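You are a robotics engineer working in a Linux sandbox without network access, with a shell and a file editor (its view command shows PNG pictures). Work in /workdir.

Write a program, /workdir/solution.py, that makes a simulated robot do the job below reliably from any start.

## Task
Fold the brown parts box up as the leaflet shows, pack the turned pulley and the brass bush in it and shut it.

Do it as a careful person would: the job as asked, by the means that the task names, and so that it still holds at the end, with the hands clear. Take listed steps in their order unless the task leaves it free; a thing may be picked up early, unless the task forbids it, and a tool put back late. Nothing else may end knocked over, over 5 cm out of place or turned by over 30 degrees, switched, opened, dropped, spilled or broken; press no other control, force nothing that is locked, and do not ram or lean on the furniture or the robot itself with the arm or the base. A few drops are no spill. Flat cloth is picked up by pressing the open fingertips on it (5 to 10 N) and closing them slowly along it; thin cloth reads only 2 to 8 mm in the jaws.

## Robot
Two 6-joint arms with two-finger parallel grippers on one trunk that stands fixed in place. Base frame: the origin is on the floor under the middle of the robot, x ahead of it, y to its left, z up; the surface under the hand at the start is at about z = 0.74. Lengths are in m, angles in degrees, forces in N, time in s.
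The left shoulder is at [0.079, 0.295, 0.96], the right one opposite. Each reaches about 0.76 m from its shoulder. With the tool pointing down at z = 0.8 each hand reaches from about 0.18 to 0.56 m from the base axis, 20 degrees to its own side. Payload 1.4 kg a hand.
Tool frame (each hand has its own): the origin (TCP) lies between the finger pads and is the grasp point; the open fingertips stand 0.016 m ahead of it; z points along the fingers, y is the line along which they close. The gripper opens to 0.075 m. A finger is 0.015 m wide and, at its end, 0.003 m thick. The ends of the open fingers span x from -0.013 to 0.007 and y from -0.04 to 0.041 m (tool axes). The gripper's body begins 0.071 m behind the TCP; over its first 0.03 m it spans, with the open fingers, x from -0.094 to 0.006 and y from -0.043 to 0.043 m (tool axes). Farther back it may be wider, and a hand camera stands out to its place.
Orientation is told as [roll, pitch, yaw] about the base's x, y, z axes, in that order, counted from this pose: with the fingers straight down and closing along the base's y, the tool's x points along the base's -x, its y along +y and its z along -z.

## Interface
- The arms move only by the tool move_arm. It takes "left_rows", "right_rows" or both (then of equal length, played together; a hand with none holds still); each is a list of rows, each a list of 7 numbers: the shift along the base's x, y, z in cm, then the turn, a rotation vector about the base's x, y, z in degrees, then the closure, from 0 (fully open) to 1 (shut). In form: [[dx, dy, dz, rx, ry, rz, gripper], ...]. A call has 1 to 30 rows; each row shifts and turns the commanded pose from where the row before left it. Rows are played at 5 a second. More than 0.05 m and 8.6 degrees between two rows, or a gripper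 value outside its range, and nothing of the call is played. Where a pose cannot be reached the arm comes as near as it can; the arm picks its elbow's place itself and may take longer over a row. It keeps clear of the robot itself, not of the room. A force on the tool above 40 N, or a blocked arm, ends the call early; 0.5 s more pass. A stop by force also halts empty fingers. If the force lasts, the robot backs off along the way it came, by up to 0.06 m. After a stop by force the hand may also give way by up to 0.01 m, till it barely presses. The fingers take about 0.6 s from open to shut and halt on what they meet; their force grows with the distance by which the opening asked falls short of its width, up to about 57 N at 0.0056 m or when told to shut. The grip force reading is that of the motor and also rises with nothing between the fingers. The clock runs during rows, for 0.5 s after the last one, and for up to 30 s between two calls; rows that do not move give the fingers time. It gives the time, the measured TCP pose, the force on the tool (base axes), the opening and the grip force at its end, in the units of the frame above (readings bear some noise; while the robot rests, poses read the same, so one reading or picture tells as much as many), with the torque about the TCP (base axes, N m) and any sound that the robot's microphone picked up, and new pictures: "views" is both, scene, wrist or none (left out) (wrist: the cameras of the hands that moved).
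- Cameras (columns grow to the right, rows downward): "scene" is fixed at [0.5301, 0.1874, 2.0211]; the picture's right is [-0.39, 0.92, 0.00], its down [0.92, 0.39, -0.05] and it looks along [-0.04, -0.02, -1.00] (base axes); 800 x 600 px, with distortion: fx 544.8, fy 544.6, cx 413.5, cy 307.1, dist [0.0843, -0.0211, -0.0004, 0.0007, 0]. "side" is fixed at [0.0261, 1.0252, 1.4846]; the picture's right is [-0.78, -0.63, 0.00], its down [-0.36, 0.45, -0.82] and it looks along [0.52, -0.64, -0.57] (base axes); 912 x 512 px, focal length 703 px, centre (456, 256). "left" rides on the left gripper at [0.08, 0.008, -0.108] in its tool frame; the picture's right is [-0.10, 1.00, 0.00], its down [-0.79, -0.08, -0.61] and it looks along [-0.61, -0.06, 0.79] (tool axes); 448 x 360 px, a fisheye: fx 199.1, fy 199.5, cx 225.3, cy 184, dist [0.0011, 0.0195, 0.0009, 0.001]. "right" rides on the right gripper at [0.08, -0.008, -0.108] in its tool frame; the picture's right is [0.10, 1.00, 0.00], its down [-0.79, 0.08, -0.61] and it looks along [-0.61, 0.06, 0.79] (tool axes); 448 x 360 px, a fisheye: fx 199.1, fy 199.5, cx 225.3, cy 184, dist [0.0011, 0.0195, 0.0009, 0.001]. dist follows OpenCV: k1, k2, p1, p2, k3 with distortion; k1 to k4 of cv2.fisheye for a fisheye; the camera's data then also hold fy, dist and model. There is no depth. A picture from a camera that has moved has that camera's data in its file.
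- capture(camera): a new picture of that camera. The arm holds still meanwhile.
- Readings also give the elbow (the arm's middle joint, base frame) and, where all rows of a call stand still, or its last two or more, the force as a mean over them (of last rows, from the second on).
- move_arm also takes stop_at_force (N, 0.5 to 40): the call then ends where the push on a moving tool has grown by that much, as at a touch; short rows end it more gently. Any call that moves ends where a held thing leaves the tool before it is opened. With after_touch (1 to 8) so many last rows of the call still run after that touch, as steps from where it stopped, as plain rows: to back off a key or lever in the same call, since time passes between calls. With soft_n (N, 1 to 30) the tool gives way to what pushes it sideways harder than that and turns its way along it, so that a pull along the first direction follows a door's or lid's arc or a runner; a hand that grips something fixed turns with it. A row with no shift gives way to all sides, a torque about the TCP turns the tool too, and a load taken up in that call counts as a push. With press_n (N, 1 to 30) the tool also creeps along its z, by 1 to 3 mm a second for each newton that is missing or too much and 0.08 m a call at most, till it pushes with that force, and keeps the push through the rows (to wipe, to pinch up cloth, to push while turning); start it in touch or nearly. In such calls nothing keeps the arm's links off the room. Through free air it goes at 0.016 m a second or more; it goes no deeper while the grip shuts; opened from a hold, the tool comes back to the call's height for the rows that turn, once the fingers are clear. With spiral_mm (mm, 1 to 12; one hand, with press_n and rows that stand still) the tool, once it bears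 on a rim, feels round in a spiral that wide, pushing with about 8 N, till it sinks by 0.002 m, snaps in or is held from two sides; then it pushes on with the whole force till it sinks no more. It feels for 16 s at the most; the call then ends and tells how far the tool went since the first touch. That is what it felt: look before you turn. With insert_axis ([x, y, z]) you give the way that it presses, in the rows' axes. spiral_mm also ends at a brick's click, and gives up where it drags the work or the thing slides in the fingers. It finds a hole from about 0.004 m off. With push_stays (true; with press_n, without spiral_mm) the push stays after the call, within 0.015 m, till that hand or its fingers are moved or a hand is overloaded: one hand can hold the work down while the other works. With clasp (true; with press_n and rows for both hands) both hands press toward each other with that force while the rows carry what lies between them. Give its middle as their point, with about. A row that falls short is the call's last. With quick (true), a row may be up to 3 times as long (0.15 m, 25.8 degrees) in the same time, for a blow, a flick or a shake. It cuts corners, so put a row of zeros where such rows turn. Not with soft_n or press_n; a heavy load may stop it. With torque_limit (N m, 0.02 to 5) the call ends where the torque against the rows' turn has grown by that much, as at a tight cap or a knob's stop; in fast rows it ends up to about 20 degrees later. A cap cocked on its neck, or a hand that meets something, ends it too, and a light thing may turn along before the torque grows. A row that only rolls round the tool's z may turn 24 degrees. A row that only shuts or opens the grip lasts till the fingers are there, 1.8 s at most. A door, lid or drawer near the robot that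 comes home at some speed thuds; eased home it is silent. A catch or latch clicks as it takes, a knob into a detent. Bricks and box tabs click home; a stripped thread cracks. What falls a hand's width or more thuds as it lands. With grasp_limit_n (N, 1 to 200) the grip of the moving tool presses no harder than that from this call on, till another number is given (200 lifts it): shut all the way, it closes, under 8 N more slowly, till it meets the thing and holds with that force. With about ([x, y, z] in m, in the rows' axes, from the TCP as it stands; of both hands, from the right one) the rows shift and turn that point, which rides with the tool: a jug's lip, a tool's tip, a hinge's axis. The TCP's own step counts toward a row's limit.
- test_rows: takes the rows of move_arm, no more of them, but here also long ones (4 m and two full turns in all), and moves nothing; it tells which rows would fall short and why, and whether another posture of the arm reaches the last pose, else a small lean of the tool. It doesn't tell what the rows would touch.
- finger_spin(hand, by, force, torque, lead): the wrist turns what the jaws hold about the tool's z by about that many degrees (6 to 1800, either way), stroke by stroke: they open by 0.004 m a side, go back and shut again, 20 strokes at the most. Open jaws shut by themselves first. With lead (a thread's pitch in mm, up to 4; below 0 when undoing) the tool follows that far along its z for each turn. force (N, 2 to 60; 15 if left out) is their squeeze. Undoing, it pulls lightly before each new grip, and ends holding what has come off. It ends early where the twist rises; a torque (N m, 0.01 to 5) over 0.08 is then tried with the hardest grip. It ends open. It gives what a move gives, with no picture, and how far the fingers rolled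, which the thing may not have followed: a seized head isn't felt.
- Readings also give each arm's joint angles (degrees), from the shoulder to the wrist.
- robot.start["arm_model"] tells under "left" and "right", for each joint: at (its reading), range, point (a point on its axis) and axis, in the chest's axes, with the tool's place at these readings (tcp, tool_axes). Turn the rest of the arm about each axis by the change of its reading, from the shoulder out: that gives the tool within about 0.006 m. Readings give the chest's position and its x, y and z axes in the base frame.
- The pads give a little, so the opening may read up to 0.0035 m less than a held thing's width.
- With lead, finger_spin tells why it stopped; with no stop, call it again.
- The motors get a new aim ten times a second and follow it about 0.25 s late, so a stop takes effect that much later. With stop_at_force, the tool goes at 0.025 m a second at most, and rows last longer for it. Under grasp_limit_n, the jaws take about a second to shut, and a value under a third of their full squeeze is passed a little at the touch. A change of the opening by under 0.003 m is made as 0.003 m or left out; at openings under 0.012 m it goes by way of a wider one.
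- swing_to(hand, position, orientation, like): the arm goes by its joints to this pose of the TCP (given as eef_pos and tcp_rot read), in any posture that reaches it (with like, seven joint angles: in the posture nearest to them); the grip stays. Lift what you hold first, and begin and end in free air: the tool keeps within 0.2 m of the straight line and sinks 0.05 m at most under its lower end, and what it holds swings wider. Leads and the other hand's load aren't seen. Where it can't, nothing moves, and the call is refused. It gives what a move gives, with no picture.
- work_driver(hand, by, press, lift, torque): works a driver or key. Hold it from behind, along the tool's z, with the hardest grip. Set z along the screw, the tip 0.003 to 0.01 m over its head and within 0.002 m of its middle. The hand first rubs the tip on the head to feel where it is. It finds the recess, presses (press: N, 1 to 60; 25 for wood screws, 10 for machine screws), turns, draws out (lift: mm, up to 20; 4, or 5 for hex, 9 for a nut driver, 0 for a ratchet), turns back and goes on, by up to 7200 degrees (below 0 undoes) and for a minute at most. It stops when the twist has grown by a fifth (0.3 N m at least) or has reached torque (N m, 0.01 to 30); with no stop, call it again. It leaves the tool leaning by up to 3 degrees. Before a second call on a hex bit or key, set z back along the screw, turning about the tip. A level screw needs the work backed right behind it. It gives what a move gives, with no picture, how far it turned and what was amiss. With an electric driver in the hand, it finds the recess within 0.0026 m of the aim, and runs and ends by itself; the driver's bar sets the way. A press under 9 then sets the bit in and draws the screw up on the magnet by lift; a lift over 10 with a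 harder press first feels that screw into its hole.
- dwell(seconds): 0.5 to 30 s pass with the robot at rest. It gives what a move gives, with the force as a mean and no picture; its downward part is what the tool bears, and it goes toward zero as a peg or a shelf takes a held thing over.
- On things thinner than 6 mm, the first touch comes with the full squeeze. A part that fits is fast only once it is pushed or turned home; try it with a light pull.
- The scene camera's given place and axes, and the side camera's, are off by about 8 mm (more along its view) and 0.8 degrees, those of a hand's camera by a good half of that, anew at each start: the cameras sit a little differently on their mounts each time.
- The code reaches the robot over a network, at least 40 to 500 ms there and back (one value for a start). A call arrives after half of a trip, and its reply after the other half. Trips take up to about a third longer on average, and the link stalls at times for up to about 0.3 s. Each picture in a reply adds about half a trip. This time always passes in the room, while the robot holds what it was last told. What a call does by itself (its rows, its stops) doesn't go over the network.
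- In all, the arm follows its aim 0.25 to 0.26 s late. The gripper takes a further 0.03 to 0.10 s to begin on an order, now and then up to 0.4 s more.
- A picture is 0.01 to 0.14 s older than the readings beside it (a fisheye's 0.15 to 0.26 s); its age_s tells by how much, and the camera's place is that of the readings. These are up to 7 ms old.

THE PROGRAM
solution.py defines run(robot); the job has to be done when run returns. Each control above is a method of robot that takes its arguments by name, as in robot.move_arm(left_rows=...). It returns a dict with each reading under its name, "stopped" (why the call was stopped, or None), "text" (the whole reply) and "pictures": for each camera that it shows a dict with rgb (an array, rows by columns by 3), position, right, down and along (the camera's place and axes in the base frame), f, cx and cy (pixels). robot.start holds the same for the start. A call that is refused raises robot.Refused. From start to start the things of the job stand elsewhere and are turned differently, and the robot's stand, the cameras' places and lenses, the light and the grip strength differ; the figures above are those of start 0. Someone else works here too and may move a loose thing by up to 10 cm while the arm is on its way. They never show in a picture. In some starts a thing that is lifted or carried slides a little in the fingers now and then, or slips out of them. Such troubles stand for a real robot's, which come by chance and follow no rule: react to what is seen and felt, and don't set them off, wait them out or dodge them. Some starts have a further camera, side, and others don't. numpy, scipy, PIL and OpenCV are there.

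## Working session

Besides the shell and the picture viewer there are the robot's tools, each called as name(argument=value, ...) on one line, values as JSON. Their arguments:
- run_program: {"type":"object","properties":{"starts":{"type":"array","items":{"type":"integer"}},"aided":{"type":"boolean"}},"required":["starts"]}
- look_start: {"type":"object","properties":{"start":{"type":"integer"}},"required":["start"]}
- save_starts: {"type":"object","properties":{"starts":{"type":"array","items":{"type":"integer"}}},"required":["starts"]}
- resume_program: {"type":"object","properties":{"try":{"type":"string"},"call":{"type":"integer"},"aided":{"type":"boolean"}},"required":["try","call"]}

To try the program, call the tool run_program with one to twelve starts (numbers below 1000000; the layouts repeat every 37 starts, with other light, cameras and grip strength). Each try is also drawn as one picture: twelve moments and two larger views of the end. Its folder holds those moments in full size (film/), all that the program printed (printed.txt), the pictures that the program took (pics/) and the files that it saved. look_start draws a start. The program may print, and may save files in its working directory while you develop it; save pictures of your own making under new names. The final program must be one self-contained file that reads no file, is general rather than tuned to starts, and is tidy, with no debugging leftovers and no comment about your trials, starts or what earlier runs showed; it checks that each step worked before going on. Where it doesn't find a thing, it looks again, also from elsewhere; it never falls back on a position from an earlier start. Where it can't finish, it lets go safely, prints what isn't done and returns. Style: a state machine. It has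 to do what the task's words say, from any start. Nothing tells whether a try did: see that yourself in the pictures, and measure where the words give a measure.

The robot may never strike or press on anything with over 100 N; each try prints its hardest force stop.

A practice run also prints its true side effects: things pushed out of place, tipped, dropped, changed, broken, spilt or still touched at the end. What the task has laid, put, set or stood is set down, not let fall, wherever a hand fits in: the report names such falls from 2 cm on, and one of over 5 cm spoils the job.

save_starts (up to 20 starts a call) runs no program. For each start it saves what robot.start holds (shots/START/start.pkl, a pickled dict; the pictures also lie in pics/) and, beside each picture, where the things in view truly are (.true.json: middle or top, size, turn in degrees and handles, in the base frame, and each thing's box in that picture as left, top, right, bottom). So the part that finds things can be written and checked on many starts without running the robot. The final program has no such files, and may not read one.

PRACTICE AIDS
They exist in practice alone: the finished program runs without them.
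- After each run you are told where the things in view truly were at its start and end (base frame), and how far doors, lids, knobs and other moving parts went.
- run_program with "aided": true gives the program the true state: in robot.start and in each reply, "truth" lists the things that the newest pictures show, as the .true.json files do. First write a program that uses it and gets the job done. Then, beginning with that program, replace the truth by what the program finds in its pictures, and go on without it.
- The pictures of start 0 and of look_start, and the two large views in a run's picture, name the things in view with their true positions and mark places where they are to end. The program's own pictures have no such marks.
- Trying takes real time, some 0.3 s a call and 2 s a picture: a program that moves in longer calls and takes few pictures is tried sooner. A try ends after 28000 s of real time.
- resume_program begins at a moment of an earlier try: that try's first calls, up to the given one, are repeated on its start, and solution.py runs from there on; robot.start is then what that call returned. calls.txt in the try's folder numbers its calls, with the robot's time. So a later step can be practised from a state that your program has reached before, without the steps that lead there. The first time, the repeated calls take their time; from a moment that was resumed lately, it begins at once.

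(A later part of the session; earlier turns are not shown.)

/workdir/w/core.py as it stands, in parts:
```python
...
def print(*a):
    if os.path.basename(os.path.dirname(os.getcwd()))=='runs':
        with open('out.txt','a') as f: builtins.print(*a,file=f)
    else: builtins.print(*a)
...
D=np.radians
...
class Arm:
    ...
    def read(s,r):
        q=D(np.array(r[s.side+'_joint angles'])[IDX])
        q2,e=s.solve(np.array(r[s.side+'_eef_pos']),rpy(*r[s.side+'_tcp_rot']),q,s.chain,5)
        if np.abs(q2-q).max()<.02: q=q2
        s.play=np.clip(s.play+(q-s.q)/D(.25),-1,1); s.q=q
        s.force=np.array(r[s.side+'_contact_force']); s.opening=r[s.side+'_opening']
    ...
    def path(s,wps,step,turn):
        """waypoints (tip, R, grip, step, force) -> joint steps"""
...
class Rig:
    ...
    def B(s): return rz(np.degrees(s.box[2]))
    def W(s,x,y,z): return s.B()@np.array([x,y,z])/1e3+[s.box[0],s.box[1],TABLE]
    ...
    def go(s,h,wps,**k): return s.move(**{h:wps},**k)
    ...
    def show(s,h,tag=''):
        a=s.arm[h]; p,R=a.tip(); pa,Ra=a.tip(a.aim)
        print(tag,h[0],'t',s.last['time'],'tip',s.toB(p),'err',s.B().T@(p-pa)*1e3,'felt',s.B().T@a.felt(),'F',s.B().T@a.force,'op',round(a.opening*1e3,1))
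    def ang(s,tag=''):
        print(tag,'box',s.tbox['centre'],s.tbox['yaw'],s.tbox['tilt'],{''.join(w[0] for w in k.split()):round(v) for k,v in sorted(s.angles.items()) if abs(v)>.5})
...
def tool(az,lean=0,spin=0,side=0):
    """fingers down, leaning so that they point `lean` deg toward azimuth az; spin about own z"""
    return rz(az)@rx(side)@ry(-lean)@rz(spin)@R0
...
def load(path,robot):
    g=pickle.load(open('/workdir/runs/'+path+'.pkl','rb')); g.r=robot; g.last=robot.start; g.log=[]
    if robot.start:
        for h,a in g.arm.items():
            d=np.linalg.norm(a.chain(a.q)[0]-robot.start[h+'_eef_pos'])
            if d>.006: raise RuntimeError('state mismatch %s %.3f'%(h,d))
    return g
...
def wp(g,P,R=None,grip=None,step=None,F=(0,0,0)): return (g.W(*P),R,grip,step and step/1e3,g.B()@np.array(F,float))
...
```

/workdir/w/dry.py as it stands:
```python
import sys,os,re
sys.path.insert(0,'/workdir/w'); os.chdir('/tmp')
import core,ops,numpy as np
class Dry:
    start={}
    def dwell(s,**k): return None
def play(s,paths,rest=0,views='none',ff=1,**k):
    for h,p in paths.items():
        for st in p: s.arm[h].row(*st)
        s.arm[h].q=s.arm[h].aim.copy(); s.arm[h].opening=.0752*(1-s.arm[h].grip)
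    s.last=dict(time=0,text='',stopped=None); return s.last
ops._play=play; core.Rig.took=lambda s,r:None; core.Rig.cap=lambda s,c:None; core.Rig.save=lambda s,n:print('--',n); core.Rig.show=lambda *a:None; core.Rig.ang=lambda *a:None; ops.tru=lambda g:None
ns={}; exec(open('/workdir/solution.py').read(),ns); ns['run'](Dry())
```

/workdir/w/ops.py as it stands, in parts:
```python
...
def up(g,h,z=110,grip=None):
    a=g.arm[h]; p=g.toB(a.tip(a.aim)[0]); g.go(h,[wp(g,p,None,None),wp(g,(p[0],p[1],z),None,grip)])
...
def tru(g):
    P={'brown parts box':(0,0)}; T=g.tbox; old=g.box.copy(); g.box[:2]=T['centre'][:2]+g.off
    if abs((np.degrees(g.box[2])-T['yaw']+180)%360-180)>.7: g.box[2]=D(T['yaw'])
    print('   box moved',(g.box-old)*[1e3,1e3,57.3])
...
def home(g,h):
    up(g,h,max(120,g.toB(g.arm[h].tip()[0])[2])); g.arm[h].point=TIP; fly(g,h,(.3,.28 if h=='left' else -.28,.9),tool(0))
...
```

View /workdir/w/top1.png

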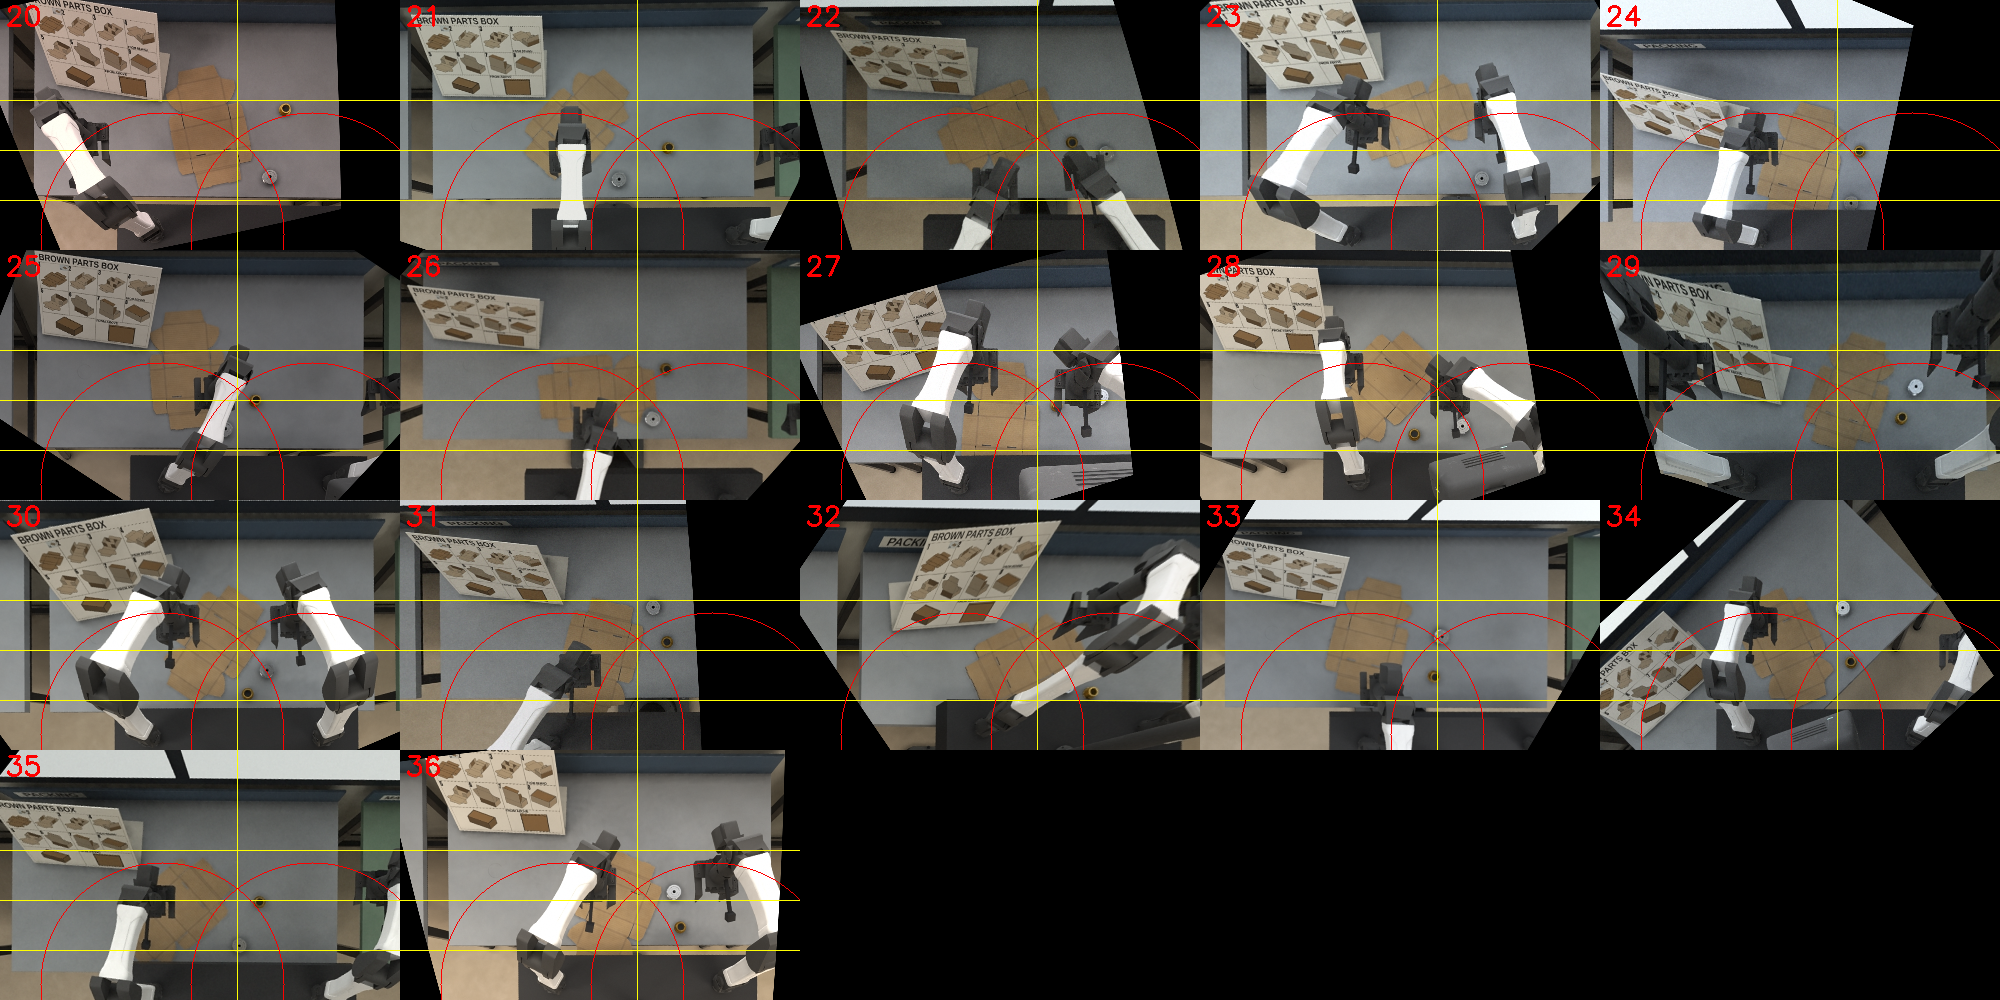

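```bash
cd /workdir; cat runs/031_start10/solution.py | head -20; ls runs/005_start10; sed -n 15,24p runs/005_start10/calls.txt; for r in 033 034 035 036 037 039 042 048 049; do echo "=== $r"; cat runs/${r}_start10/solution.py | tail -n +4; done | cut -c1-330
```

```text
import sys,os
sys.path.insert(0,'/workdir/w')
from ops import *
def run(robot):
    g=load('005_start10/cal',robot); g.off=g.box[:2]-g.tbox['centre'][:2]
    for h,sx,n in (('left',-1,'ls'),('right',1,'rs')):
        hold(g,other(h),(-sx*55,0),(-sx,0)); tru(g)
        poke(g,h,(sx*91.5,0),(sx,0),58.2,n); tru(g)
        foldover(g,h,(sx*91.5,0),(sx,0),58.2,n,10,150,jam=.5); tru(g)
        home(g,h); home(g,other(h))
    g.save('sides')
    for p,q in (((.46,-.23),(.44,-.37)),((.417,-.137),(.35,-.37))):
        pick(g,'right',p+g.off,tool(0)); put(g,'right',q,tool(0))
    carry(g,'right','rs',(127,0),(-1,0),{'rs':90},[(.385,0,D(-90))]); home(g,'right')
    for h,sx in (('right',1),('left',-1)):
        for sy in (-1,1):
            o=other(h); hold2(g,o,(-sx*70,-sy*100),head(g,o,0 if sx>0 else 180,20,0 if sx>0 else 180),18); tru(g)
            ear(g,h,sx,sy,now=A(g)['lr'[sx>0]+'fb'[sy>0]+'e'],top=148 if sy>0 else 140); tru(g); home(g,h); home(g,o)
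    g.save('earsA')
    carry(g,'left','ls',(-127,0),(1,0),{'ls':91},[(.37,-.04,D(-50))]); home(g,'left')
cal.pkl
calls.txt
end.pkl
film
film.png
log.pkl
pics
printed.txt
solution.py
15 49.5 s move_arm
16 52.9 s move_arm
17 55.4 s move_arm
18 58.7 s move_arm
19 61.8 s move_arm
20 66.0 s move_arm
21 69.9 s move_arm
22 72.2 s move_arm
23 72.4 s capture
24 72.6 s capture
=== 033
def run(robot):
    g=load('032_start10/ears',robot); h='right'; a=g.arm[h]; o='left'
    hold2(g,o,(-25,15),head(g,o,0,15,-90),18); tru(g)
    R=orient(g,h,(0,-1),15,g.W(0,-184,0)); g.go(h,turn_to(g,h,(0,-190,100),R,.5))
    o=np.array([0,-123,0.]); u=np.array([0,-1,0.]); L=60.6; a.point=pad(R,g,u,.5)
    for lean,N in ((15,9),(8,9),(15,13),(22,9)):
        R=orient(g,h,u,lean,g.W(*(o+u*L)))
        W=[wp(g,o+u*(L+10)+Z*12,R,.5,20),wp(g,o+u*(L+7),R,.5,5),wp(g,o+u*(L+7),R,.5,5,-5*Z),wp(g,o+u*L,R,.5,4,-5*Z-2*u),wp(g,o+u*L,R,.5,4,-5*Z-N*u)]
        g.go(h,W); g.show(h,'bite %d %d'%(lean,N))
        for t in (5,10,16,22,28,34,40,46):
            d=u*np.cos(D(t))+Z*np.sin(D(t)); nn=Z*np.cos(D(t))-u*np.sin(D(t)); g.go(h,[wp(g,o+d*L,R,.5,6,-N*d+nn*min(1.5,t/20))]); B=A(g); g.show(h,'%d: %.0f %.0f %.0f'%(t,B['fw'],B['wt'],B['iw']))
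            if g.toB(a.tip()[0])[1]>-140: break
        g.go(h,[wp(g,o+d*L,R,.5,6,-4*d),wp(g,o+u*(L+3)+Z*20,R,.5,8,-1*u),wp(g,o+u*(L+12)+Z*3,R,.5,8)]); g.ang('poked')
        if A(g)['wt']>3: break
=== 034
def run(robot):
    g=load('031_start10/sides',robot); h='right'; a=g.arm[h]
    for p,q in (((.46,-.23),(.46,-.37)),((.417,-.137),(.36,-.36))):
        p,q=np.array([*p,TABLE+.004]),np.array([*q,TABLE+.004]); p[:2]+=g.off; d=(q-p)/np.linalg.norm(q-p); R=rz(np.degrees(np.arctan2(d[1],d[0])))@R0
        fly(g,h,p-d*.045+Z*.12,R,.6); g.go(h,[(p-d*.045,R,.6,.015),(q-d*.025,R,.6,.012),(q-d*.035+Z*.12,R,.6)])
    carry(g,'right','rs',(127,0),(-1,0),{'rs':90},[(.385,0,D(-90))]); home(g,'right')
    for h,sx in (('right',1),('left',-1)):
        for sy in (-1,1):
            o=other(h); hold2(g,o,(-sx*70,-sy*100),head(g,o,0 if sx>0 else 180,20,0 if sx>0 else 180),18); tru(g)
            ear(g,h,sx,sy,now=A(g)['lr'[sx>0]+'fb'[sy>0]+'e'],top=148 if sy>0 else 140); tru(g); home(g,h); home(g,o)
    g.save('earsA')
    carry(g,'left','ls',(-127,0),(1,0),{'ls':91},[(.37,-.04,D(-50))]); home(g,'left')
    carry(g,'right','ls',(-127,0),(1,0),{'ls':91},[(.36,-.06,0)]); home(g,'right'); g.ang(); g.save('ears')
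    h='right'; a=g.arm[h]; o='left'
    hold2(g,o,(-25,15),head(g,o,0,15,-90),18); tru(g)
    R=orient(g,h,(0,-1),15,g.W(0,-184,0)); g.go(h,turn_to(g,h,(0,-190,100),R,.5)); g.save('pre')
    o=np.array([0,-123,0.]); u=np.array([0,-1,0.]); L=60.6; a.point=pad(R,g,u,.5)
    for lean,N in ((15,9),(8,9),(15,13),(22,9)):
        R=orient(g,h,u,lean,g.W(*(o+u*L)))
        W=[wp(g,o+u*(L+10)+Z*12,R,.5,20),wp(g,o+u*(L+7),R,.5,5),wp(g,o+u*(L+7),R,.5,5,-5*Z),wp(g,o+u*L,R,.5,4,-5*Z-2*u),wp(g,o+u*L,R,.5,4,-5*Z-N*u)]
        g.go(h,W); g.show(h,'bite %d %d'%(lean,N))
        for t in (5,10,16,22,28,34,40,46,52):
            d=u*np.cos(D(t))+Z*np.sin(D(t)); nn=Z*np.cos(D(t))-u*np.sin(D(t)); g.go(h,[wp(g,o+d*L,R,.5,6,-N*d+nn*min(1.5,t/20))]); B=A(g); g.show(h,'%d: %.0f %.0f %.0f'%(t,B['fw'],B['wt'],B['iw']))
            if g.toB(a.tip()[0])[1]>-140: break
        g.go(h,[wp(g,o+d*L,R,.5,6,-4*d),wp(g,o+u*(L+3)+Z*20,R,.5,8,-1*u),wp(g,o+u*(L+12)+Z*3,R,.5,8)]); g.ang('poked')
        if A(g)['wt']>3: break
    g.save('poked')
=== 035
def run(robot):
    g=load('031_start10/sides',robot); h='right'; a=g.arm[h]
    for p,q in (((.46,-.23),(.46,-.37)),((.417,-.137),(.36,-.36))):
        p,q=np.array([*p,TABLE+.004]),np.array([*q,TABLE+.004]); p[:2]+=g.off; d=(q-p)/np.linalg.norm(q-p); R=rz(np.degrees(np.arctan2(d[1],d[0]))+180)@R0
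        fly(g,h,p-d*.045+Z*.12,R,.6); g.go(h,[(p-d*.045,R,.6,.015),(q-d*.025,R,.6,.012),(q-d*.035+Z*.12,R,.6)])
    carry(g,'right','rs',(127,0),(-1,0),{'rs':90},[(.385,0,D(-90))]); home(g,'right')
    for h,sx in (('right',1),('left',-1)):
        for sy in (-1,1):
            o=other(h); hold2(g,o,(-sx*70,-sy*100),head(g,o,0 if sx>0 else 180,20,0 if sx>0 else 180),18); tru(g)
            ear(g,h,sx,sy,now=A(g)['lr'[sx>0]+'fb'[sy>0]+'e'],top=148 if sy>0 else 140); tru(g); home(g,h); home(g,o)
    g.save('earsA')
    carry(g,'left','ls',(-127,0),(1,0),{'ls':91},[(.37,-.04,D(-50))]); home(g,'left')
    carry(g,'right','ls',(-127,0),(1,0),{'ls':91},[(.36,-.06,0)]); home(g,'right'); g.ang(); g.save('ears')
    h='right'; a=g.arm[h]; o='left'
    hold2(g,o,(-25,15),head(g,o,0,15,-90),18); tru(g)
    R=orient(g,h,(0,-1),15,g.W(0,-184,0)); g.go(h,turn_to(g,h,(0,-190,100),R,.5)); g.save('pre')
    o=np.array([0,-123,0.]); u=np.array([0,-1,0.]); L=60.6; a.point=pad(R,g,u,.5)
    for lean,N in ((15,9),(8,9),(15,13),(22,9)):
        R=orient(g,h,u,lean,g.W(*(o+u*L)))
        W=[wp(g,o+u*(L+10)+Z*12,R,.5,20),wp(g,o+u*(L+7),R,.5,5),wp(g,o+u*(L+7),R,.5,5,-5*Z),wp(g,o+u*L,R,.5,4,-5*Z-2*u),wp(g,o+u*L,R,.5,4,-5*Z-N*u)]
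        g.go(h,W); g.show(h,'bite %d %d'%(lean,N))
        for t in (5,10,16,22,28,34,40,46,52):
            d=u*np.cos(D(t))+Z*np.sin(D(t)); nn=Z*np.cos(D(t))-u*np.sin(D(t)); g.go(h,[wp(g,o+d*L,R,.5,6,-N*d+nn*min(1.5,t/20))]); B=A(g); g.show(h,'%d: %.0f %.0f %.0f'%(t,B['fw'],B['wt'],B['iw']))
            if g.toB(a.tip()[0])[1]>-140: break
        g.go(h,[wp(g,o+d*L,R,.5,6,-4*d),wp(g,o+u*(L+3)+Z*20,R,.5,8,-1*u),wp(g,o+u*(L+12)+Z*3,R,.5,8)]); g.ang('poked')
        if A(g)['wt']>3: break
    g.save('poked')
=== 036
def run(robot):
    g=load('035_start10/pre',robot); h='right'
    poke(g,h,(0,-123),(0,-1),60.6,'iw',top=60); g.save('poked'); curl(g); g.save('curl')
    g.go('left',[wp(g,(-25,15,3)),wp(g,(-25,15,8))]); home(g,'left'); hold2(g,'left',(-25,100),head(g,'left',0,15,-90),18); g.ang()
    roll(g); home(g,'right'); home(g,'left'); g.ang(); g.save('front'); g.cap('side')
=== 037
def run(robot):
    g=load('035_start10/pre',robot); h='right'
    poke(g,h,(0,-123),(0,-1),60.6,'iw',top=85,grow=4); g.save('poked'); curl(g); g.save('curl')
    g.go('left',[wp(g,(-25,15,3)),wp(g,(-25,15,8))]); home(g,'left'); hold2(g,'left',(-25,100),head(g,'left',0,15,-90),18); g.ang()
    roll(g); home(g,'right'); home(g,'left'); g.ang(); g.save('front'); g.cap('side')
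=== 039
def run(robot):
    g=load('037_start10/roll',robot); h='right'; a=g.arm[h]
    def at(z,w,lean=0,F=(0,0,0)): return wp(g,(10,-63.5+w/2,z),head(g,h,0,lean,90),1-w/75.2,4,F)
    g.go(h,[at(28,28,3),at(20,33,2),at(9,36,0)],rest=1); g.show(h); g.ang(); g.cap('right')
    for w in (30,26,22,18,14,8,0):
        g.go(h,[at(9,max(w,10))[:2]+(1-w/75.2,)],rest=3); g.show(h,str(w)); g.ang(); print('left',g.arm['left'].force,'grip',g.last['right_finger_force'])
    g.took(g.r.dwell(seconds=3)); g.show(h); g.ang(); g.save('pinch')
    g.go(h,[at(9,30)],rest=1); g.ang(); g.go(h,[at(90,30)]); g.ang()
=== 042
def ang(g,t=''): print(t,{k:round(v,1) for k,v in A(g).items() if k in('fw','wt','iw')},round(g.arm['right'].opening*1e3,1),g.last['right_finger_force'])
def run(robot):
    g=load('040_start10/front',robot); h='right'; a=g.arm[h]; a.point=TIP
    R=head(g,h,0); g.go(h,turn_to(g,h,(10,-57,80),R,.6)); g.go(h,[wp(g,(10,-57,22),R,.6,10)],rest=1); g.show(h); ang(g)
    g.go(h,[wp(g,(10,-58,22),R,1)],rest=3,grasp_limit_n=10); g.show(h); ang(g,'light')
    for z,F in ((22,5),(20,10),(18,14),(16,18),(14,22)):
        g.go(h,[wp(g,(10,-58,z),R,1,5,(0,0,-F))],rest=2); g.show(h); ang(g,'down')
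        if g.toB(a.tip()[0])[2]<11: break
    g.go(h,[wp(g,g.toB(a.tip()[0]),R,1)],rest=1); ang(g,'unload')
    g.go(h,[wp(g,g.toB(a.tip()[0]),R,.7)],rest=1,grasp_limit_n=200); ang(g,'open')
    up(g,h); g.ang(); g.save('seated')
=== 048
def run(robot):
    g=load('047_start10/wings',robot); tru(g)
    home(g,'left'); carry(g,'right','rs',(130,0),(-1,0),dict(rs=90.5),[(.285,0,D(-90))]); g.ang()
    for sx,h in ((-1,'left'),(1,'right')):
        o=other(h); n='lr'[sx>0]+'lw'
        for k in (h,o): home(g,k)
        hold2(g,o,(-sx*45,180),orient(g,o,(-sx,0),28,g.W(-sx*45,180,0),15),18); tru(g)
        R=orient(g,h,(sx,0),9,g.W(sx*137,195,0)); g.go(h,turn_to(g,h,(sx*147,191,100),R,.5))
        poke(g,h,(sx*87,191),(sx,0),49.8,n,top=28)
        fold2(g,h,(sx*87,191),(sx,0),49.8,n,9,162,lean=28,tilt=15); up(g,o)
    g.save('wings')
=== 049
def run(robot):
    g=load('048_start10/wings',robot); tru(g); h='left'; o='right'
    home(g,'left'); home(g,'right'); carry(g,'right','rs',(130,0),(-1,0),dict(rs=90.5),[(.33,-.04,D(-45)),(.355,-.065,D(0))]); g.ang()
    home(g,o); hold2(g,o,(0,152),head(g,o,0,25,90),18); tru(g)
    R=orient(g,h,(0,1),9,g.W(0,282,0)); g.go(h,turn_to(g,h,(0,292,100),R,.5))
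    poke(g,h,(0,232.5),(0,1),50,'lf',top=28)
    fold2(g,h,(0,232.5),(0,1),50,'lf',9,103,lean=25); g.save('flap')
    up(g,o); R=head(g,o,0,38,90); g.go(o,turn_to(g,o,(0,-57,75),R,1)+[wp(g,(0,-57,61),R,1,5),wp(g,(0,-57,61),R,1,5,(0,2,-12))],rest=1); g.show(o)
    if not robot.start: g.angles['lid flap']=60
    liftchain(g,h); g.save('lifted')
```

```bash
cd /workdir; cat > solution.py <<'EOF'
import sys,os
sys.path.insert(0,'/workdir/w')
from ops import *
def run(robot):
    g=load('005_start10/cal',robot); g.off=g.box[:2]-g.tbox['centre'][:2]; h='left'; a=g.arm[h]; home(g,'right'); home(g,h)
    for F,grip,d in ((3,0,(0,.06,25)),(6,0,(.04,0,-40)),(10,0,(-.03,-.05,40)),(1.5,0,(0,.03,-25))):
        R=tool(0); P=np.array([0,30,3.]); Rb=g.B().T@R
        g.go(h,[wp(g,P+(0,0,60),R,grip),wp(g,P+(0,0,10),R,grip,15),wp(g,P,R,grip,5),wp(g,P,R,grip,5,(0,0,-F))],rest=1); g.show(h); b0=g.box.copy(); W=[]
        for t in np.linspace(0,1,12): g.box=b0+np.array([d[0],d[1],D(d[2])])*t; W.append(wp(g,P,g.B()@Rb,grip,None,(0,0,-F)))
        g.go(h,W,rest=2); g.show(h); up(g,h,60); print('F',F,'wanted',g.box*[1,1,57.3]*[1e3,1e3,1]); g.ang(); tru(g)
EOF
python w/dry.py
```

```text
F 3 wanted [343.6 133.  -74.8]
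F 6 wanted [ 383.6  133.  -114.8]
F 10 wanted [353.6  83.  -74.8]
F 1.5 wanted [353.6 113.  -99.8]
```

resume_program(try="005_start10", call=20, aided=true)

```text
start 10: the program ran to its end; ended at 105 s after 16 calls; force stops 0; side effects: none; picture: runs/058_start10/film.png
truly, at the start (base frame, m): brown parts box middle [0.341, 0.069, 0.741], turned -101.0 degrees; turned pulley middle [0.417, -0.137, 0.748], turned 157.0 degrees; brown parts box inside top [0.343, 0.068, 0.743], turned -101.0 degrees; brass bush middle [0.46, -0.23, 0.749], turned 157.0 degrees; brown parts box right back ear middle [0.405, -0.066, 0.741], turned to 0.0 degrees (shut 90.0, open 0.0); brown parts box right side middle [0.319, -0.05, 0.741], turned to -0.0 degrees (shut 90.0, open 0.0); brown parts box front wall middle [0.252, 0.085, 0.741], turned to -0.0 degrees (shut 90.0, open 0.0); brown parts box left side middle [0.364, 0.187, 0.741], turned to -0.0 degrees (shut 90.0, open 0.0); brown parts box wall top middle [0.22, 0.091, 0.741], turned to -0.0 degrees (shut 90.0, open 0.0); brown parts box left front ear middle [0.277, 0.203, 0.741], turned to -0.0 degrees (shut 90.0, open 0.0); brown parts box right lid wing middle [0.498, -0.07, 0.741], turned to 0.0 degrees (shut 90.0, open 0.0); brown parts box right front ear middle [0.233, -0.034, 0.741], turned to -0.0 degrees (shut 90.0, open 0.0); brown parts box back wall middle [0.431, 0.052, 0.741], turned to -0.0 degrees (shut 90.0, open 0.0); brown parts box inner wall middle [0.189, 0.097, 0.741], turned to -0.0 degrees (shut 90.0, open 0.0); brown parts box left back ear middle [0.45, 0.171, 0.741], turned to 0.0 degrees (shut 90.0, open 0.0); brown parts box lid middle [0.515, 0.036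, 0.741], turned to -0.0 degrees (shut 90.0, open 0.0)
truly, at the end (base frame, m): brown parts box middle [0.342, 0.099, 0.741], turned -102.0 degrees; turned pulley middle [0.417, -0.137, 0.748], turned 157.0 degrees; brown parts box inside top [0.343, 0.098, 0.743], turned -102.0 degrees; brass bush middle [0.46, -0.23, 0.749], turned 157.0 degrees; brown parts box back wall middle [0.43, 0.08, 0.741], turned to 0.0 degrees (shut 90.0, open 0.0); brown parts box front wall middle [0.253, 0.117, 0.741], turned to -0.0 degrees (shut 90.0, open 0.0); brown parts box left side middle [0.366, 0.217, 0.742], turned to 0.0 degrees (shut 90.0, open 0.0); brown parts box right side middle [0.317, -0.019, 0.742], turned to 0.1 degrees (shut 90.0, open 0.0); brown parts box left back ear middle [0.452, 0.199, 0.742], turned to 0.1 degrees (shut 90.0, open 0.0); brown parts box right back ear middle [0.402, -0.037, 0.742], turned to 0.1 degrees (shut 90.0, open 0.0); brown parts box wall top middle [0.221, 0.124, 0.742], turned to 0.0 degrees (shut 90.0, open 0.0); brown parts box lid middle [0.514, 0.062, 0.741], turned to -0.0 degrees (shut 90.0, open 0.0); brown parts box left front ear middle [0.281, 0.235, 0.742], turned to 0.0 degrees (shut 90.0, open 0.0); brown parts box right front ear middle [0.231, -0.001, 0.742], turned to 0.0 degrees (shut 90.0, open 0.0); brown parts box inner wall middle [0.19, 0.131, 0.742], turned to 0.0 degrees (shut 90.0, open 0.0); brown parts box left lid wing middle [0.539, 0.167, 0.742], turned to 0.0 degrees (shut 90.0, open 0.0)
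truly, parts that move: brown parts box right back ear turns from 90 (shut) to 0 (open) degrees: 0 at the start, 0 to 0.1 on the way, 0.1 at the end; brown parts box right side turns from 90 (shut) to 0 (open) degrees: -0 at the start, -0 to 0.1 on the way, 0.1 at the end; brown parts box front wall turns from 90 (shut) to 0 (open) degrees: -0 at the start, -0 to 0.1 on the way, -0 at the end; brown parts box left side turns from 90 (shut) to 0 (open) degrees: -0 at the start, -0 to -0 on the way, 0 at the end; brown parts box wall top turns from 90 (shut) to 0 (open) degrees: -0 at the start, -0 to -0 on the way, 0 at the end; brown parts box left front ear turns from 90 (shut) to 0 (open) degrees: -0 at the start, -0 to -0 on the way, 0 at the end; brown parts box right lid wing turns from 90 (shut) to 0 (open) degrees: 0 at the start, 0 to 0 on the way, 0 at the end; brown parts box right front ear turns from 90 (shut) to 0 (open) degrees: -0 at the start, -0 to -0 on the way, 0 at the end
```

```bash
cd /workdir; w/oo | cut -c1-160 | grep -v '\^\^' | sed 's/lbe:[89]., //; s/rbe:[89]., //'; cat runs/058_start10/printed.txt | tail; ls runs/058_start10; grep -il "drop\|side eff" runs/0[23]*/* 2>/dev/null | head
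```

```text
== runs/058_start10
 l t 74.5 tip [-1.2 28.7 2.4] err [-1.2 -1.3 -0.6] felt [-0.2 0.1 -3. ] op 75.0
 l t 78.0 tip [ 4.2 31.4 2.9] err [ 4.2 1.4 -0.1] felt [-0.5 -0.2 -2.8] op 75.0
F 3 wanted [343.6 133. -74.8]
 [0.334, 0.101] -99.0 0 {}
 box moved [ -7. -28. -24.2]
 l t 82.5 tip [-1.1 28.8 1.9] err [-1.1 -1.2 -1.1] felt [-0. 0.1 -6.1] op 75.0
 l t 86.0 tip [ 0.3 17.9 2.2] err [ 0.3 -12.1 -0.8] felt [-0.1 1.2 -5.8] op 75.0
F 6 wanted [ 376.6 105. -139. ]
 [0.338, 0.099] -102.0 0 {}
 box moved [-36. -2. 37.]
 l t 91.4 tip [ 0.3 27.3 0.6] err [ 0.3 -2.7 -2.4] felt [-0.1 0.1 -9.3] op 75.0
 l t 94.9 tip [-13.4 40.7 3. ] err [-13.4 10.7 0. ] felt [ 1.8 -2.5 -13.8] op 74.8
F 10 wanted [310.6 53. -62. ]
 [0.337, 0.092] -101.0 0 {}
 box moved [ 29. 43. -39.]
 l t 100.1 tip [-0.4 28.7 2.5] err [-0.4 -1.3 -0.5] felt [ 0. 0. -1.2] op 75.0
 l t 103.6 tip [ 2.5 29.6 3.2] err [ 2.5 -0.4 0.2] felt [-0.7 0.1 -3.1] op 75.0
F 1.5 wanted [ 339.6 126. -126. ]
 [0.342, 0.099] -102.0 0 {}
 box moved [ 5. -23. 24.]
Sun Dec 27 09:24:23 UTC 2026
calls.txt
film
film.png
out.txt
printed.txt
solution.py
```

```bash
cd /workdir; cat > solution.py <<'EOF'
import sys,os
sys.path.insert(0,'/workdir/w')
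from ops import *
def run(robot):
    g=load('005_start10/cal',robot); g.off=g.box[:2]-g.tbox['centre'][:2]; h='left'; a=g.arm[h]; home(g,'right'); home(g,h); s=1
    for name,R,grip in (('t+20',tool(0,20),0),('t+40',tool(0,40),0),('t-20',tool(0,-20),0),('t-33',tool(0,-33),0),('lean20',tool(0,0,0,-20),1),('lean45',tool(0,0,0,-45),1),('lean8',tool(0,0,0,-8),1),('closed',tool(0),1)):
        P=np.array([0,0,3.]); Rb=g.B().T@R; F=5; d=(0,.04*s,0); s=-s
        g.go(h,[wp(g,P+(0,0,60),R,grip),wp(g,P+(0,0,12),R,grip,15),wp(g,P,R,grip,5),wp(g,P,R,grip,5,(0,0,-F))],rest=1); b0=g.box.copy(); W=[]
        for t in np.linspace(0,1,8): g.box=b0+np.array([d[0],d[1],D(d[2])])*t; W.append(wp(g,P,g.B()@Rb,grip,None,(0,0,-F)))
        g.go(h,W,rest=2); g.show(h,name); up(g,h,60); tru(g)
EOF
python w/dry.py
```

```text
!! clearance [245.    9.8]
!! clearance [202.2   8.9]
!! clearance [200.1   8.9]
!! reach left 9.5 [25.3 63.7 58.3 86.9 77.2 18.9]
!! reach left 33.1 [29.7 69.4 47.1 86.9 74.9 22.9]
```

resume_program(try="005_start10", call=20, aided=true)

```text
start 10: the program crashed; ended at 82 s after 8 calls; force stops 0; side effects: pk box is still touched; picture: runs/059_start10/film.png
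truly, at the start (base frame, m): brown parts box middle [0.341, 0.069, 0.741], turned -101.0 degrees; turned pulley middle [0.417, -0.137, 0.748], turned 157.0 degrees; brown parts box inside top [0.343, 0.068, 0.743], turned -101.0 degrees; brass bush middle [0.46, -0.23, 0.749], turned 157.0 degrees; brown parts box right back ear middle [0.405, -0.066, 0.741], turned to 0.0 degrees (shut 90.0, open 0.0); brown parts box right side middle [0.319, -0.05, 0.741], turned to -0.0 degrees (shut 90.0, open 0.0); brown parts box front wall middle [0.252, 0.085, 0.741], turned to -0.0 degrees (shut 90.0, open 0.0); brown parts box left side middle [0.364, 0.187, 0.741], turned to -0.0 degrees (shut 90.0, open 0.0); brown parts box wall top middle [0.22, 0.091, 0.741], turned to -0.0 degrees (shut 90.0, open 0.0); brown parts box left front ear middle [0.277, 0.203, 0.741], turned to -0.0 degrees (shut 90.0, open 0.0); brown parts box right lid wing middle [0.498, -0.07, 0.741], turned to 0.0 degrees (shut 90.0, open 0.0); brown parts box right front ear middle [0.233, -0.034, 0.741], turned to -0.0 degrees (shut 90.0, open 0.0); brown parts box back wall middle [0.431, 0.052, 0.741], turned to -0.0 degrees (shut 90.0, open 0.0); brown parts box inner wall middle [0.189, 0.097, 0.741], turned to -0.0 degrees (shut 90.0, open 0.0); brown parts box left back ear middle [0.45, 0.171, 0.741], turned to 0.0 degrees (shut 90.0, open 0.0); brown parts box lid middle [0.515, 0.036, 0.741], turned to -0.0 degrees (shut 90.0, open 0.0)
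truly, at the end (base frame, m): brown parts box middle [0.348, 0.084, 0.741], turned -102.0 degrees; turned pulley middle [0.417, -0.137, 0.748], turned 157.0 degrees; brown parts box inside top [0.35, 0.084, 0.743], turned -102.0 degrees; brass bush middle [0.46, -0.23, 0.749], turned 157.0 degrees; brown parts box front wall middle [0.259, 0.102, 0.741], turned to 0.0 degrees (shut 90.0, open 0.0); brown parts box back wall middle [0.437, 0.066, 0.741], turned to 0.0 degrees (shut 90.0, open 0.0); brown parts box wall top middle [0.228, 0.109, 0.742], turned to 0.0 degrees (shut 90.0, open 0.0); brown parts box left side middle [0.372, 0.202, 0.742], turned to 0.0 degrees (shut 90.0, open 0.0); brown parts box right side middle [0.324, -0.034, 0.741], turned to 0.0 degrees (shut 90.0, open 0.0); brown parts box left front ear middle [0.287, 0.22, 0.742], turned to 0.0 degrees (shut 90.0, open 0.0); brown parts box inner wall middle [0.196, 0.115, 0.742], turned to -0.0 degrees (shut 90.0, open 0.0); brown parts box right front ear middle [0.238, -0.017, 0.742], turned to 0.0 degrees (shut 90.0, open 0.0); brown parts box left back ear middle [0.458, 0.184, 0.742], turned to 0.0 degrees (shut 90.0, open 0.0); brown parts box right back ear middle [0.41, -0.052, 0.742], turned to 0.1 degrees (shut 90.0, open 0.0); brown parts box lid middle [0.521, 0.048, 0.742], turned to -0.0 degrees (shut 90.0, open 0.0); brown parts box left lid wing middle [0.545, 0.154, 0.742], turned to 0.0 degrees (shut 90.0, open 0.0)
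truly, parts that move: brown parts box right back ear turns from 90 (shut) to 0 (open) degrees: 0 at the start, 0 to 0.1 on the way, 0.1 at the end; brown parts box right side turns from 90 (shut) to 0 (open) degrees: -0 at the start, -0 to -0 on the way, 0 at the end; brown parts box front wall turns from 90 (shut) to 0 (open) degrees: -0 at the start, -0 to -0 on the way, 0 at the end; brown parts box left side turns from 90 (shut) to 0 (open) degrees: -0 at the start, -0 to -0 on the way, 0 at the end; brown parts box wall top turns from 90 (shut) to 0 (open) degrees: -0 at the start, -0 to -0 on the way, 0 at the end; brown parts box left front ear turns from 90 (shut) to 0 (open) degrees: -0 at the start, -0 to -0 on the way, 0 at the end; brown parts box right lid wing turns from 90 (shut) to 0 (open) degrees: 0 at the start, 0 to 0 on the way, 0 at the end; brown parts box right front ear turns from 90 (shut) to 0 (open) degrees: -0 at the start, -0 to -0 on the way, 0 at the end
Traceback (most recent call last):
  File "solution.py", line 8, in run
    g.go(h,[wp(g,P+(0,0,60),R,grip),wp(g,P+(0,0,12),R,grip,15),wp(g,P,R,grip,5),wp(g,P,R,grip,5,(0,0,-F))],rest=1); b0=g.box.copy(); W=[]
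    ~~~~^^^^^^^^^^^^^^^^^^^^^^^^^^^^^^^^^^^^^^^^^^^^^^^^^^^^^^^^^^^^^^^^^^^^^^^^^^^^^^^^^^^^^^^^^^^^^^^^^^^^^^^^^^
  File "/workdir/w/core.py", line 142, in go
    def go(s,h,wps,**k): return s.move(**{h:wps},**k)
                                ~~~~~~^^^^^^^^^^^^^^^
  File "/workdir/w/core.py", line 141, in move
    return s.play({h:s.arm[h].path(w,step,turn) for h,w in(('left',left),('right',right)) if w},**k)
           ~~~~~~^^^^^^^^^^^^^^^^^^^^^^^^^^^^^^^^^^^^^^^^^^^^^^^^^^^^^^^^^^^^^^^^^^^^^^^^^^^^^^^^^^^
  File "/workdir/w/ops.py", line 81, in play
    if 'out of reach' in r['text']: raise RuntimeError('short')
                                    ^^^^^^^^^^^^^^^^^^^^^^^^^^^
RuntimeError: short
```

```bash
cd /workdir; w/oo | cut -c1-160 | grep -v '\^\^' | sed 's/lbe:[89]., //; s/rbe:[89]., //'
```

```text
== runs/059_start10
t+20 l t 77.3 tip [12.6 4. 6.3] err [12.6 4. 3.3] felt [-1.6 0.6 -6.8] op 74.8
 box moved [ 3. -22. -2.2]
 >> 81.9 ["left hand out of reach, approached as far as the arm can:row 12 (row 12:the arm would meet the robots body; short by 0.004 m and 1.0 degrees)"]
 File "/workdir/w/core.py", line 141, in move
 return s.play({h:s.arm[h].path(w,step,turn) for h,w in((left,left),(right,right)) if w},**k)
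 File "/workdir/w/ops.py", line 81, in play
 if out of reach in r[text]:raise RuntimeError(short)
RuntimeError:short
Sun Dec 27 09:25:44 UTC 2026
```

```bash
cd /workdir; python - <<'EOF'
s=open('solution.py').read()
s=s.replace("for name,R,grip in (('t+20',tool(0,20),0),('t+40',tool(0,40),0),('t-20',tool(0,-20),0),('t-33',tool(0,-33),0),('lean20',tool(0,0,0,-20),1),('lean45',tool(0,0,0,-45),1),('lean8',tool(0,0,0,-8),1),('closed',tool(0),1)):",
"for name,R,grip,Y in (('t+45',tool(0,45),0,140),('t-20',tool(0,-20),0,-20),('lean20',tool(0,0,0,-20),1,0),('lean50',tool(0,0,0,-50),1,0),('closed',tool(0),1,0)):").replace("P=np.array([0,0,3.])","P=np.array([0,Y,3.])")
open('solution.py','w').write(s)
EOF
python w/dry.py
```

```text
(no output)
```

resume_program(try="005_start10", call=20, aided=true)

```text
start 10: the program ran to its end; ended at 113 s after 19 calls; force stops 0; side effects: none; picture: runs/060_start10/film.png
truly, at the start (base frame, m): brown parts box middle [0.341, 0.069, 0.741], turned -101.0 degrees; turned pulley middle [0.417, -0.137, 0.748], turned 157.0 degrees; brown parts box inside top [0.343, 0.068, 0.743], turned -101.0 degrees; brass bush middle [0.46, -0.23, 0.749], turned 157.0 degrees; brown parts box right back ear middle [0.405, -0.066, 0.741], turned to 0.0 degrees (shut 90.0, open 0.0); brown parts box right side middle [0.319, -0.05, 0.741], turned to -0.0 degrees (shut 90.0, open 0.0); brown parts box front wall middle [0.252, 0.085, 0.741], turned to -0.0 degrees (shut 90.0, open 0.0); brown parts box left side middle [0.364, 0.187, 0.741], turned to -0.0 degrees (shut 90.0, open 0.0); brown parts box wall top middle [0.22, 0.091, 0.741], turned to -0.0 degrees (shut 90.0, open 0.0); brown parts box left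 front ear middle [0.277, 0.203, 0.741], turned to -0.0 degrees (shut 90.0, open 0.0); brown parts box right lid wing middle [0.498, -0.07, 0.741], turned to 0.0 degrees (shut 90.0, open 0.0); brown parts box right front ear middle [0.233, -0.034, 0.741], turned to -0.0 degrees (shut 90.0, open 0.0); brown parts box back wall middle [0.431, 0.052, 0.741], turned to -0.0 degrees (shut 90.0, open 0.0); brown parts box inner wall middle [0.189, 0.097, 0.741], turned to -0.0 degrees (shut 90.0, open 0.0); brown parts box left back ear middle [0.45, 0.171, 0.741], turned to 0.0 degrees (shut 90.0, open 0.0); brown parts box lid middle [0.515, 0.036, 0.741], turned to -0.0 degrees (shut 90.0, open 0.0)
truly, at the end (base frame, m): brown parts box middle [0.344, 0.089, 0.742], turned -101.0 degrees; turned pulley middle [0.418, -0.144, 0.748], turned 158.0 degrees; brown parts box inside top [0.346, 0.088, 0.743], turned -101.0 degrees; brass bush middle [0.46, -0.23, 0.749], turned 157.0 degrees; brown parts box back wall middle [0.434, 0.072, 0.742], turned to -0.0 degrees (shut 90.0, open 0.0); brown parts box front wall middle [0.255, 0.105, 0.741], turned to 0.0 degrees (shut 90.0, open 0.0); brown parts box left side middle [0.366, 0.207, 0.742], turned to 0.0 degrees (shut 90.0, open 0.0); brown parts box wall top middle [0.223, 0.111, 0.741], turned to 0.0 degrees (shut 90.0, open 0.0); brown parts box right side middle [0.322, -0.03, 0.742], turned to 0.1 degrees (shut 90.0, open 0.0); brown parts box left back ear middle [0.453, 0.191, 0.742], turned to 0.1 degrees (shut 90.0, open 0.0); brown parts box left front ear middle [0.28, 0.223, 0.742], turned to 0.0 degrees (shut 90.0, open 0.0); brown parts box inner wall middle [0.192, 0.117, 0.742], turned to 0.0 degrees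 (shut 90.0, open 0.0); brown parts box right back ear middle [0.408, -0.046, 0.742], turned to 0.4 degrees (shut 90.0, open 0.0); brown parts box right front ear middle [0.236, -0.014, 0.742], turned to 0.0 degrees (shut 90.0, open 0.0); brown parts box lid middle [0.518, 0.056, 0.742], turned to 0.0 degrees (shut 90.0, open 0.0); brown parts box left lid wing middle [0.54, 0.162, 0.742], turned to 0.0 degrees (shut 90.0, open 0.0)
truly, parts that move: brown parts box right back ear turns from 90 (shut) to 0 (open) degrees: 0 at the start, 0 to 0.4 on the way, 0.4 at the end; brown parts box right side turns from 90 (shut) to 0 (open) degrees: -0 at the start, -0 to 0.1 on the way, 0.1 at the end; brown parts box front wall turns from 90 (shut) to 0 (open) degrees: -0 at the start, -0 to 0.1 on the way, 0 at the end; brown parts box left side turns from 90 (shut) to 0 (open) degrees: -0 at the start, -0 to -0 on the way, 0 at the end; brown parts box wall top turns from 90 (shut) to 0 (open) degrees: -0 at the start, -0 to -0 on the way, 0 at the end; brown parts box left front ear turns from 90 (shut) to 0 (open) degrees: -0 at the start, -0 to -0 on the way, 0 at the end; brown parts box right lid wing turns from 90 (shut) to 0 (open) degrees: 0 at the start, 0 to 0 on the way, 0 at the end; brown parts box right front ear turns from 90 (shut) to 0 (open) degrees: -0 at the start, -0 to -0 on the way, 0 at the end
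```

```bash
cd /workdir; w/oo | cut -c1-160 | grep -v '\^\^' | sed 's/lbe:[89]., //; s/rbe:[89]., //'
```

```text
== runs/060_start10
t+45 l t 77.9 tip [ 1.5 144.8 7.8] err [1.5 4.8 4.8] felt [ 0.1 -0.1 -5.3] op 75.0
 box moved [ 2. -42. -1.2]
t-20 l t 86.9 tip [-11.2 -20. 4.3] err [-11.2 0. 1.3] felt [ 1.8 -0.9 -6.8] op 74.8
 box moved [-1. 16. 3.]
lean20 l t 94.8 tip [6.9 0.8 2.2] err [ 6.9 0.8 -0.8] felt [-1.8 -0.3 -4.1] op 0.0
 box moved [ 0. -15. -1.]
lean50 l t 102.6 tip [-2.4 1.3 3.4] err [-2.4 1.3 0.4] felt [ 2. 0.4 -6.4] op 0.0
 box moved [ 0. 38. 0.]
closed l t 111.0 tip [8.4 4.8 2.2] err [ 8.4 4.8 -0.8] felt [-1.4 -0.3 -4.4] op 0.0
 box moved [ 2. -17. -2.]
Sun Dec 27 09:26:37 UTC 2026
```

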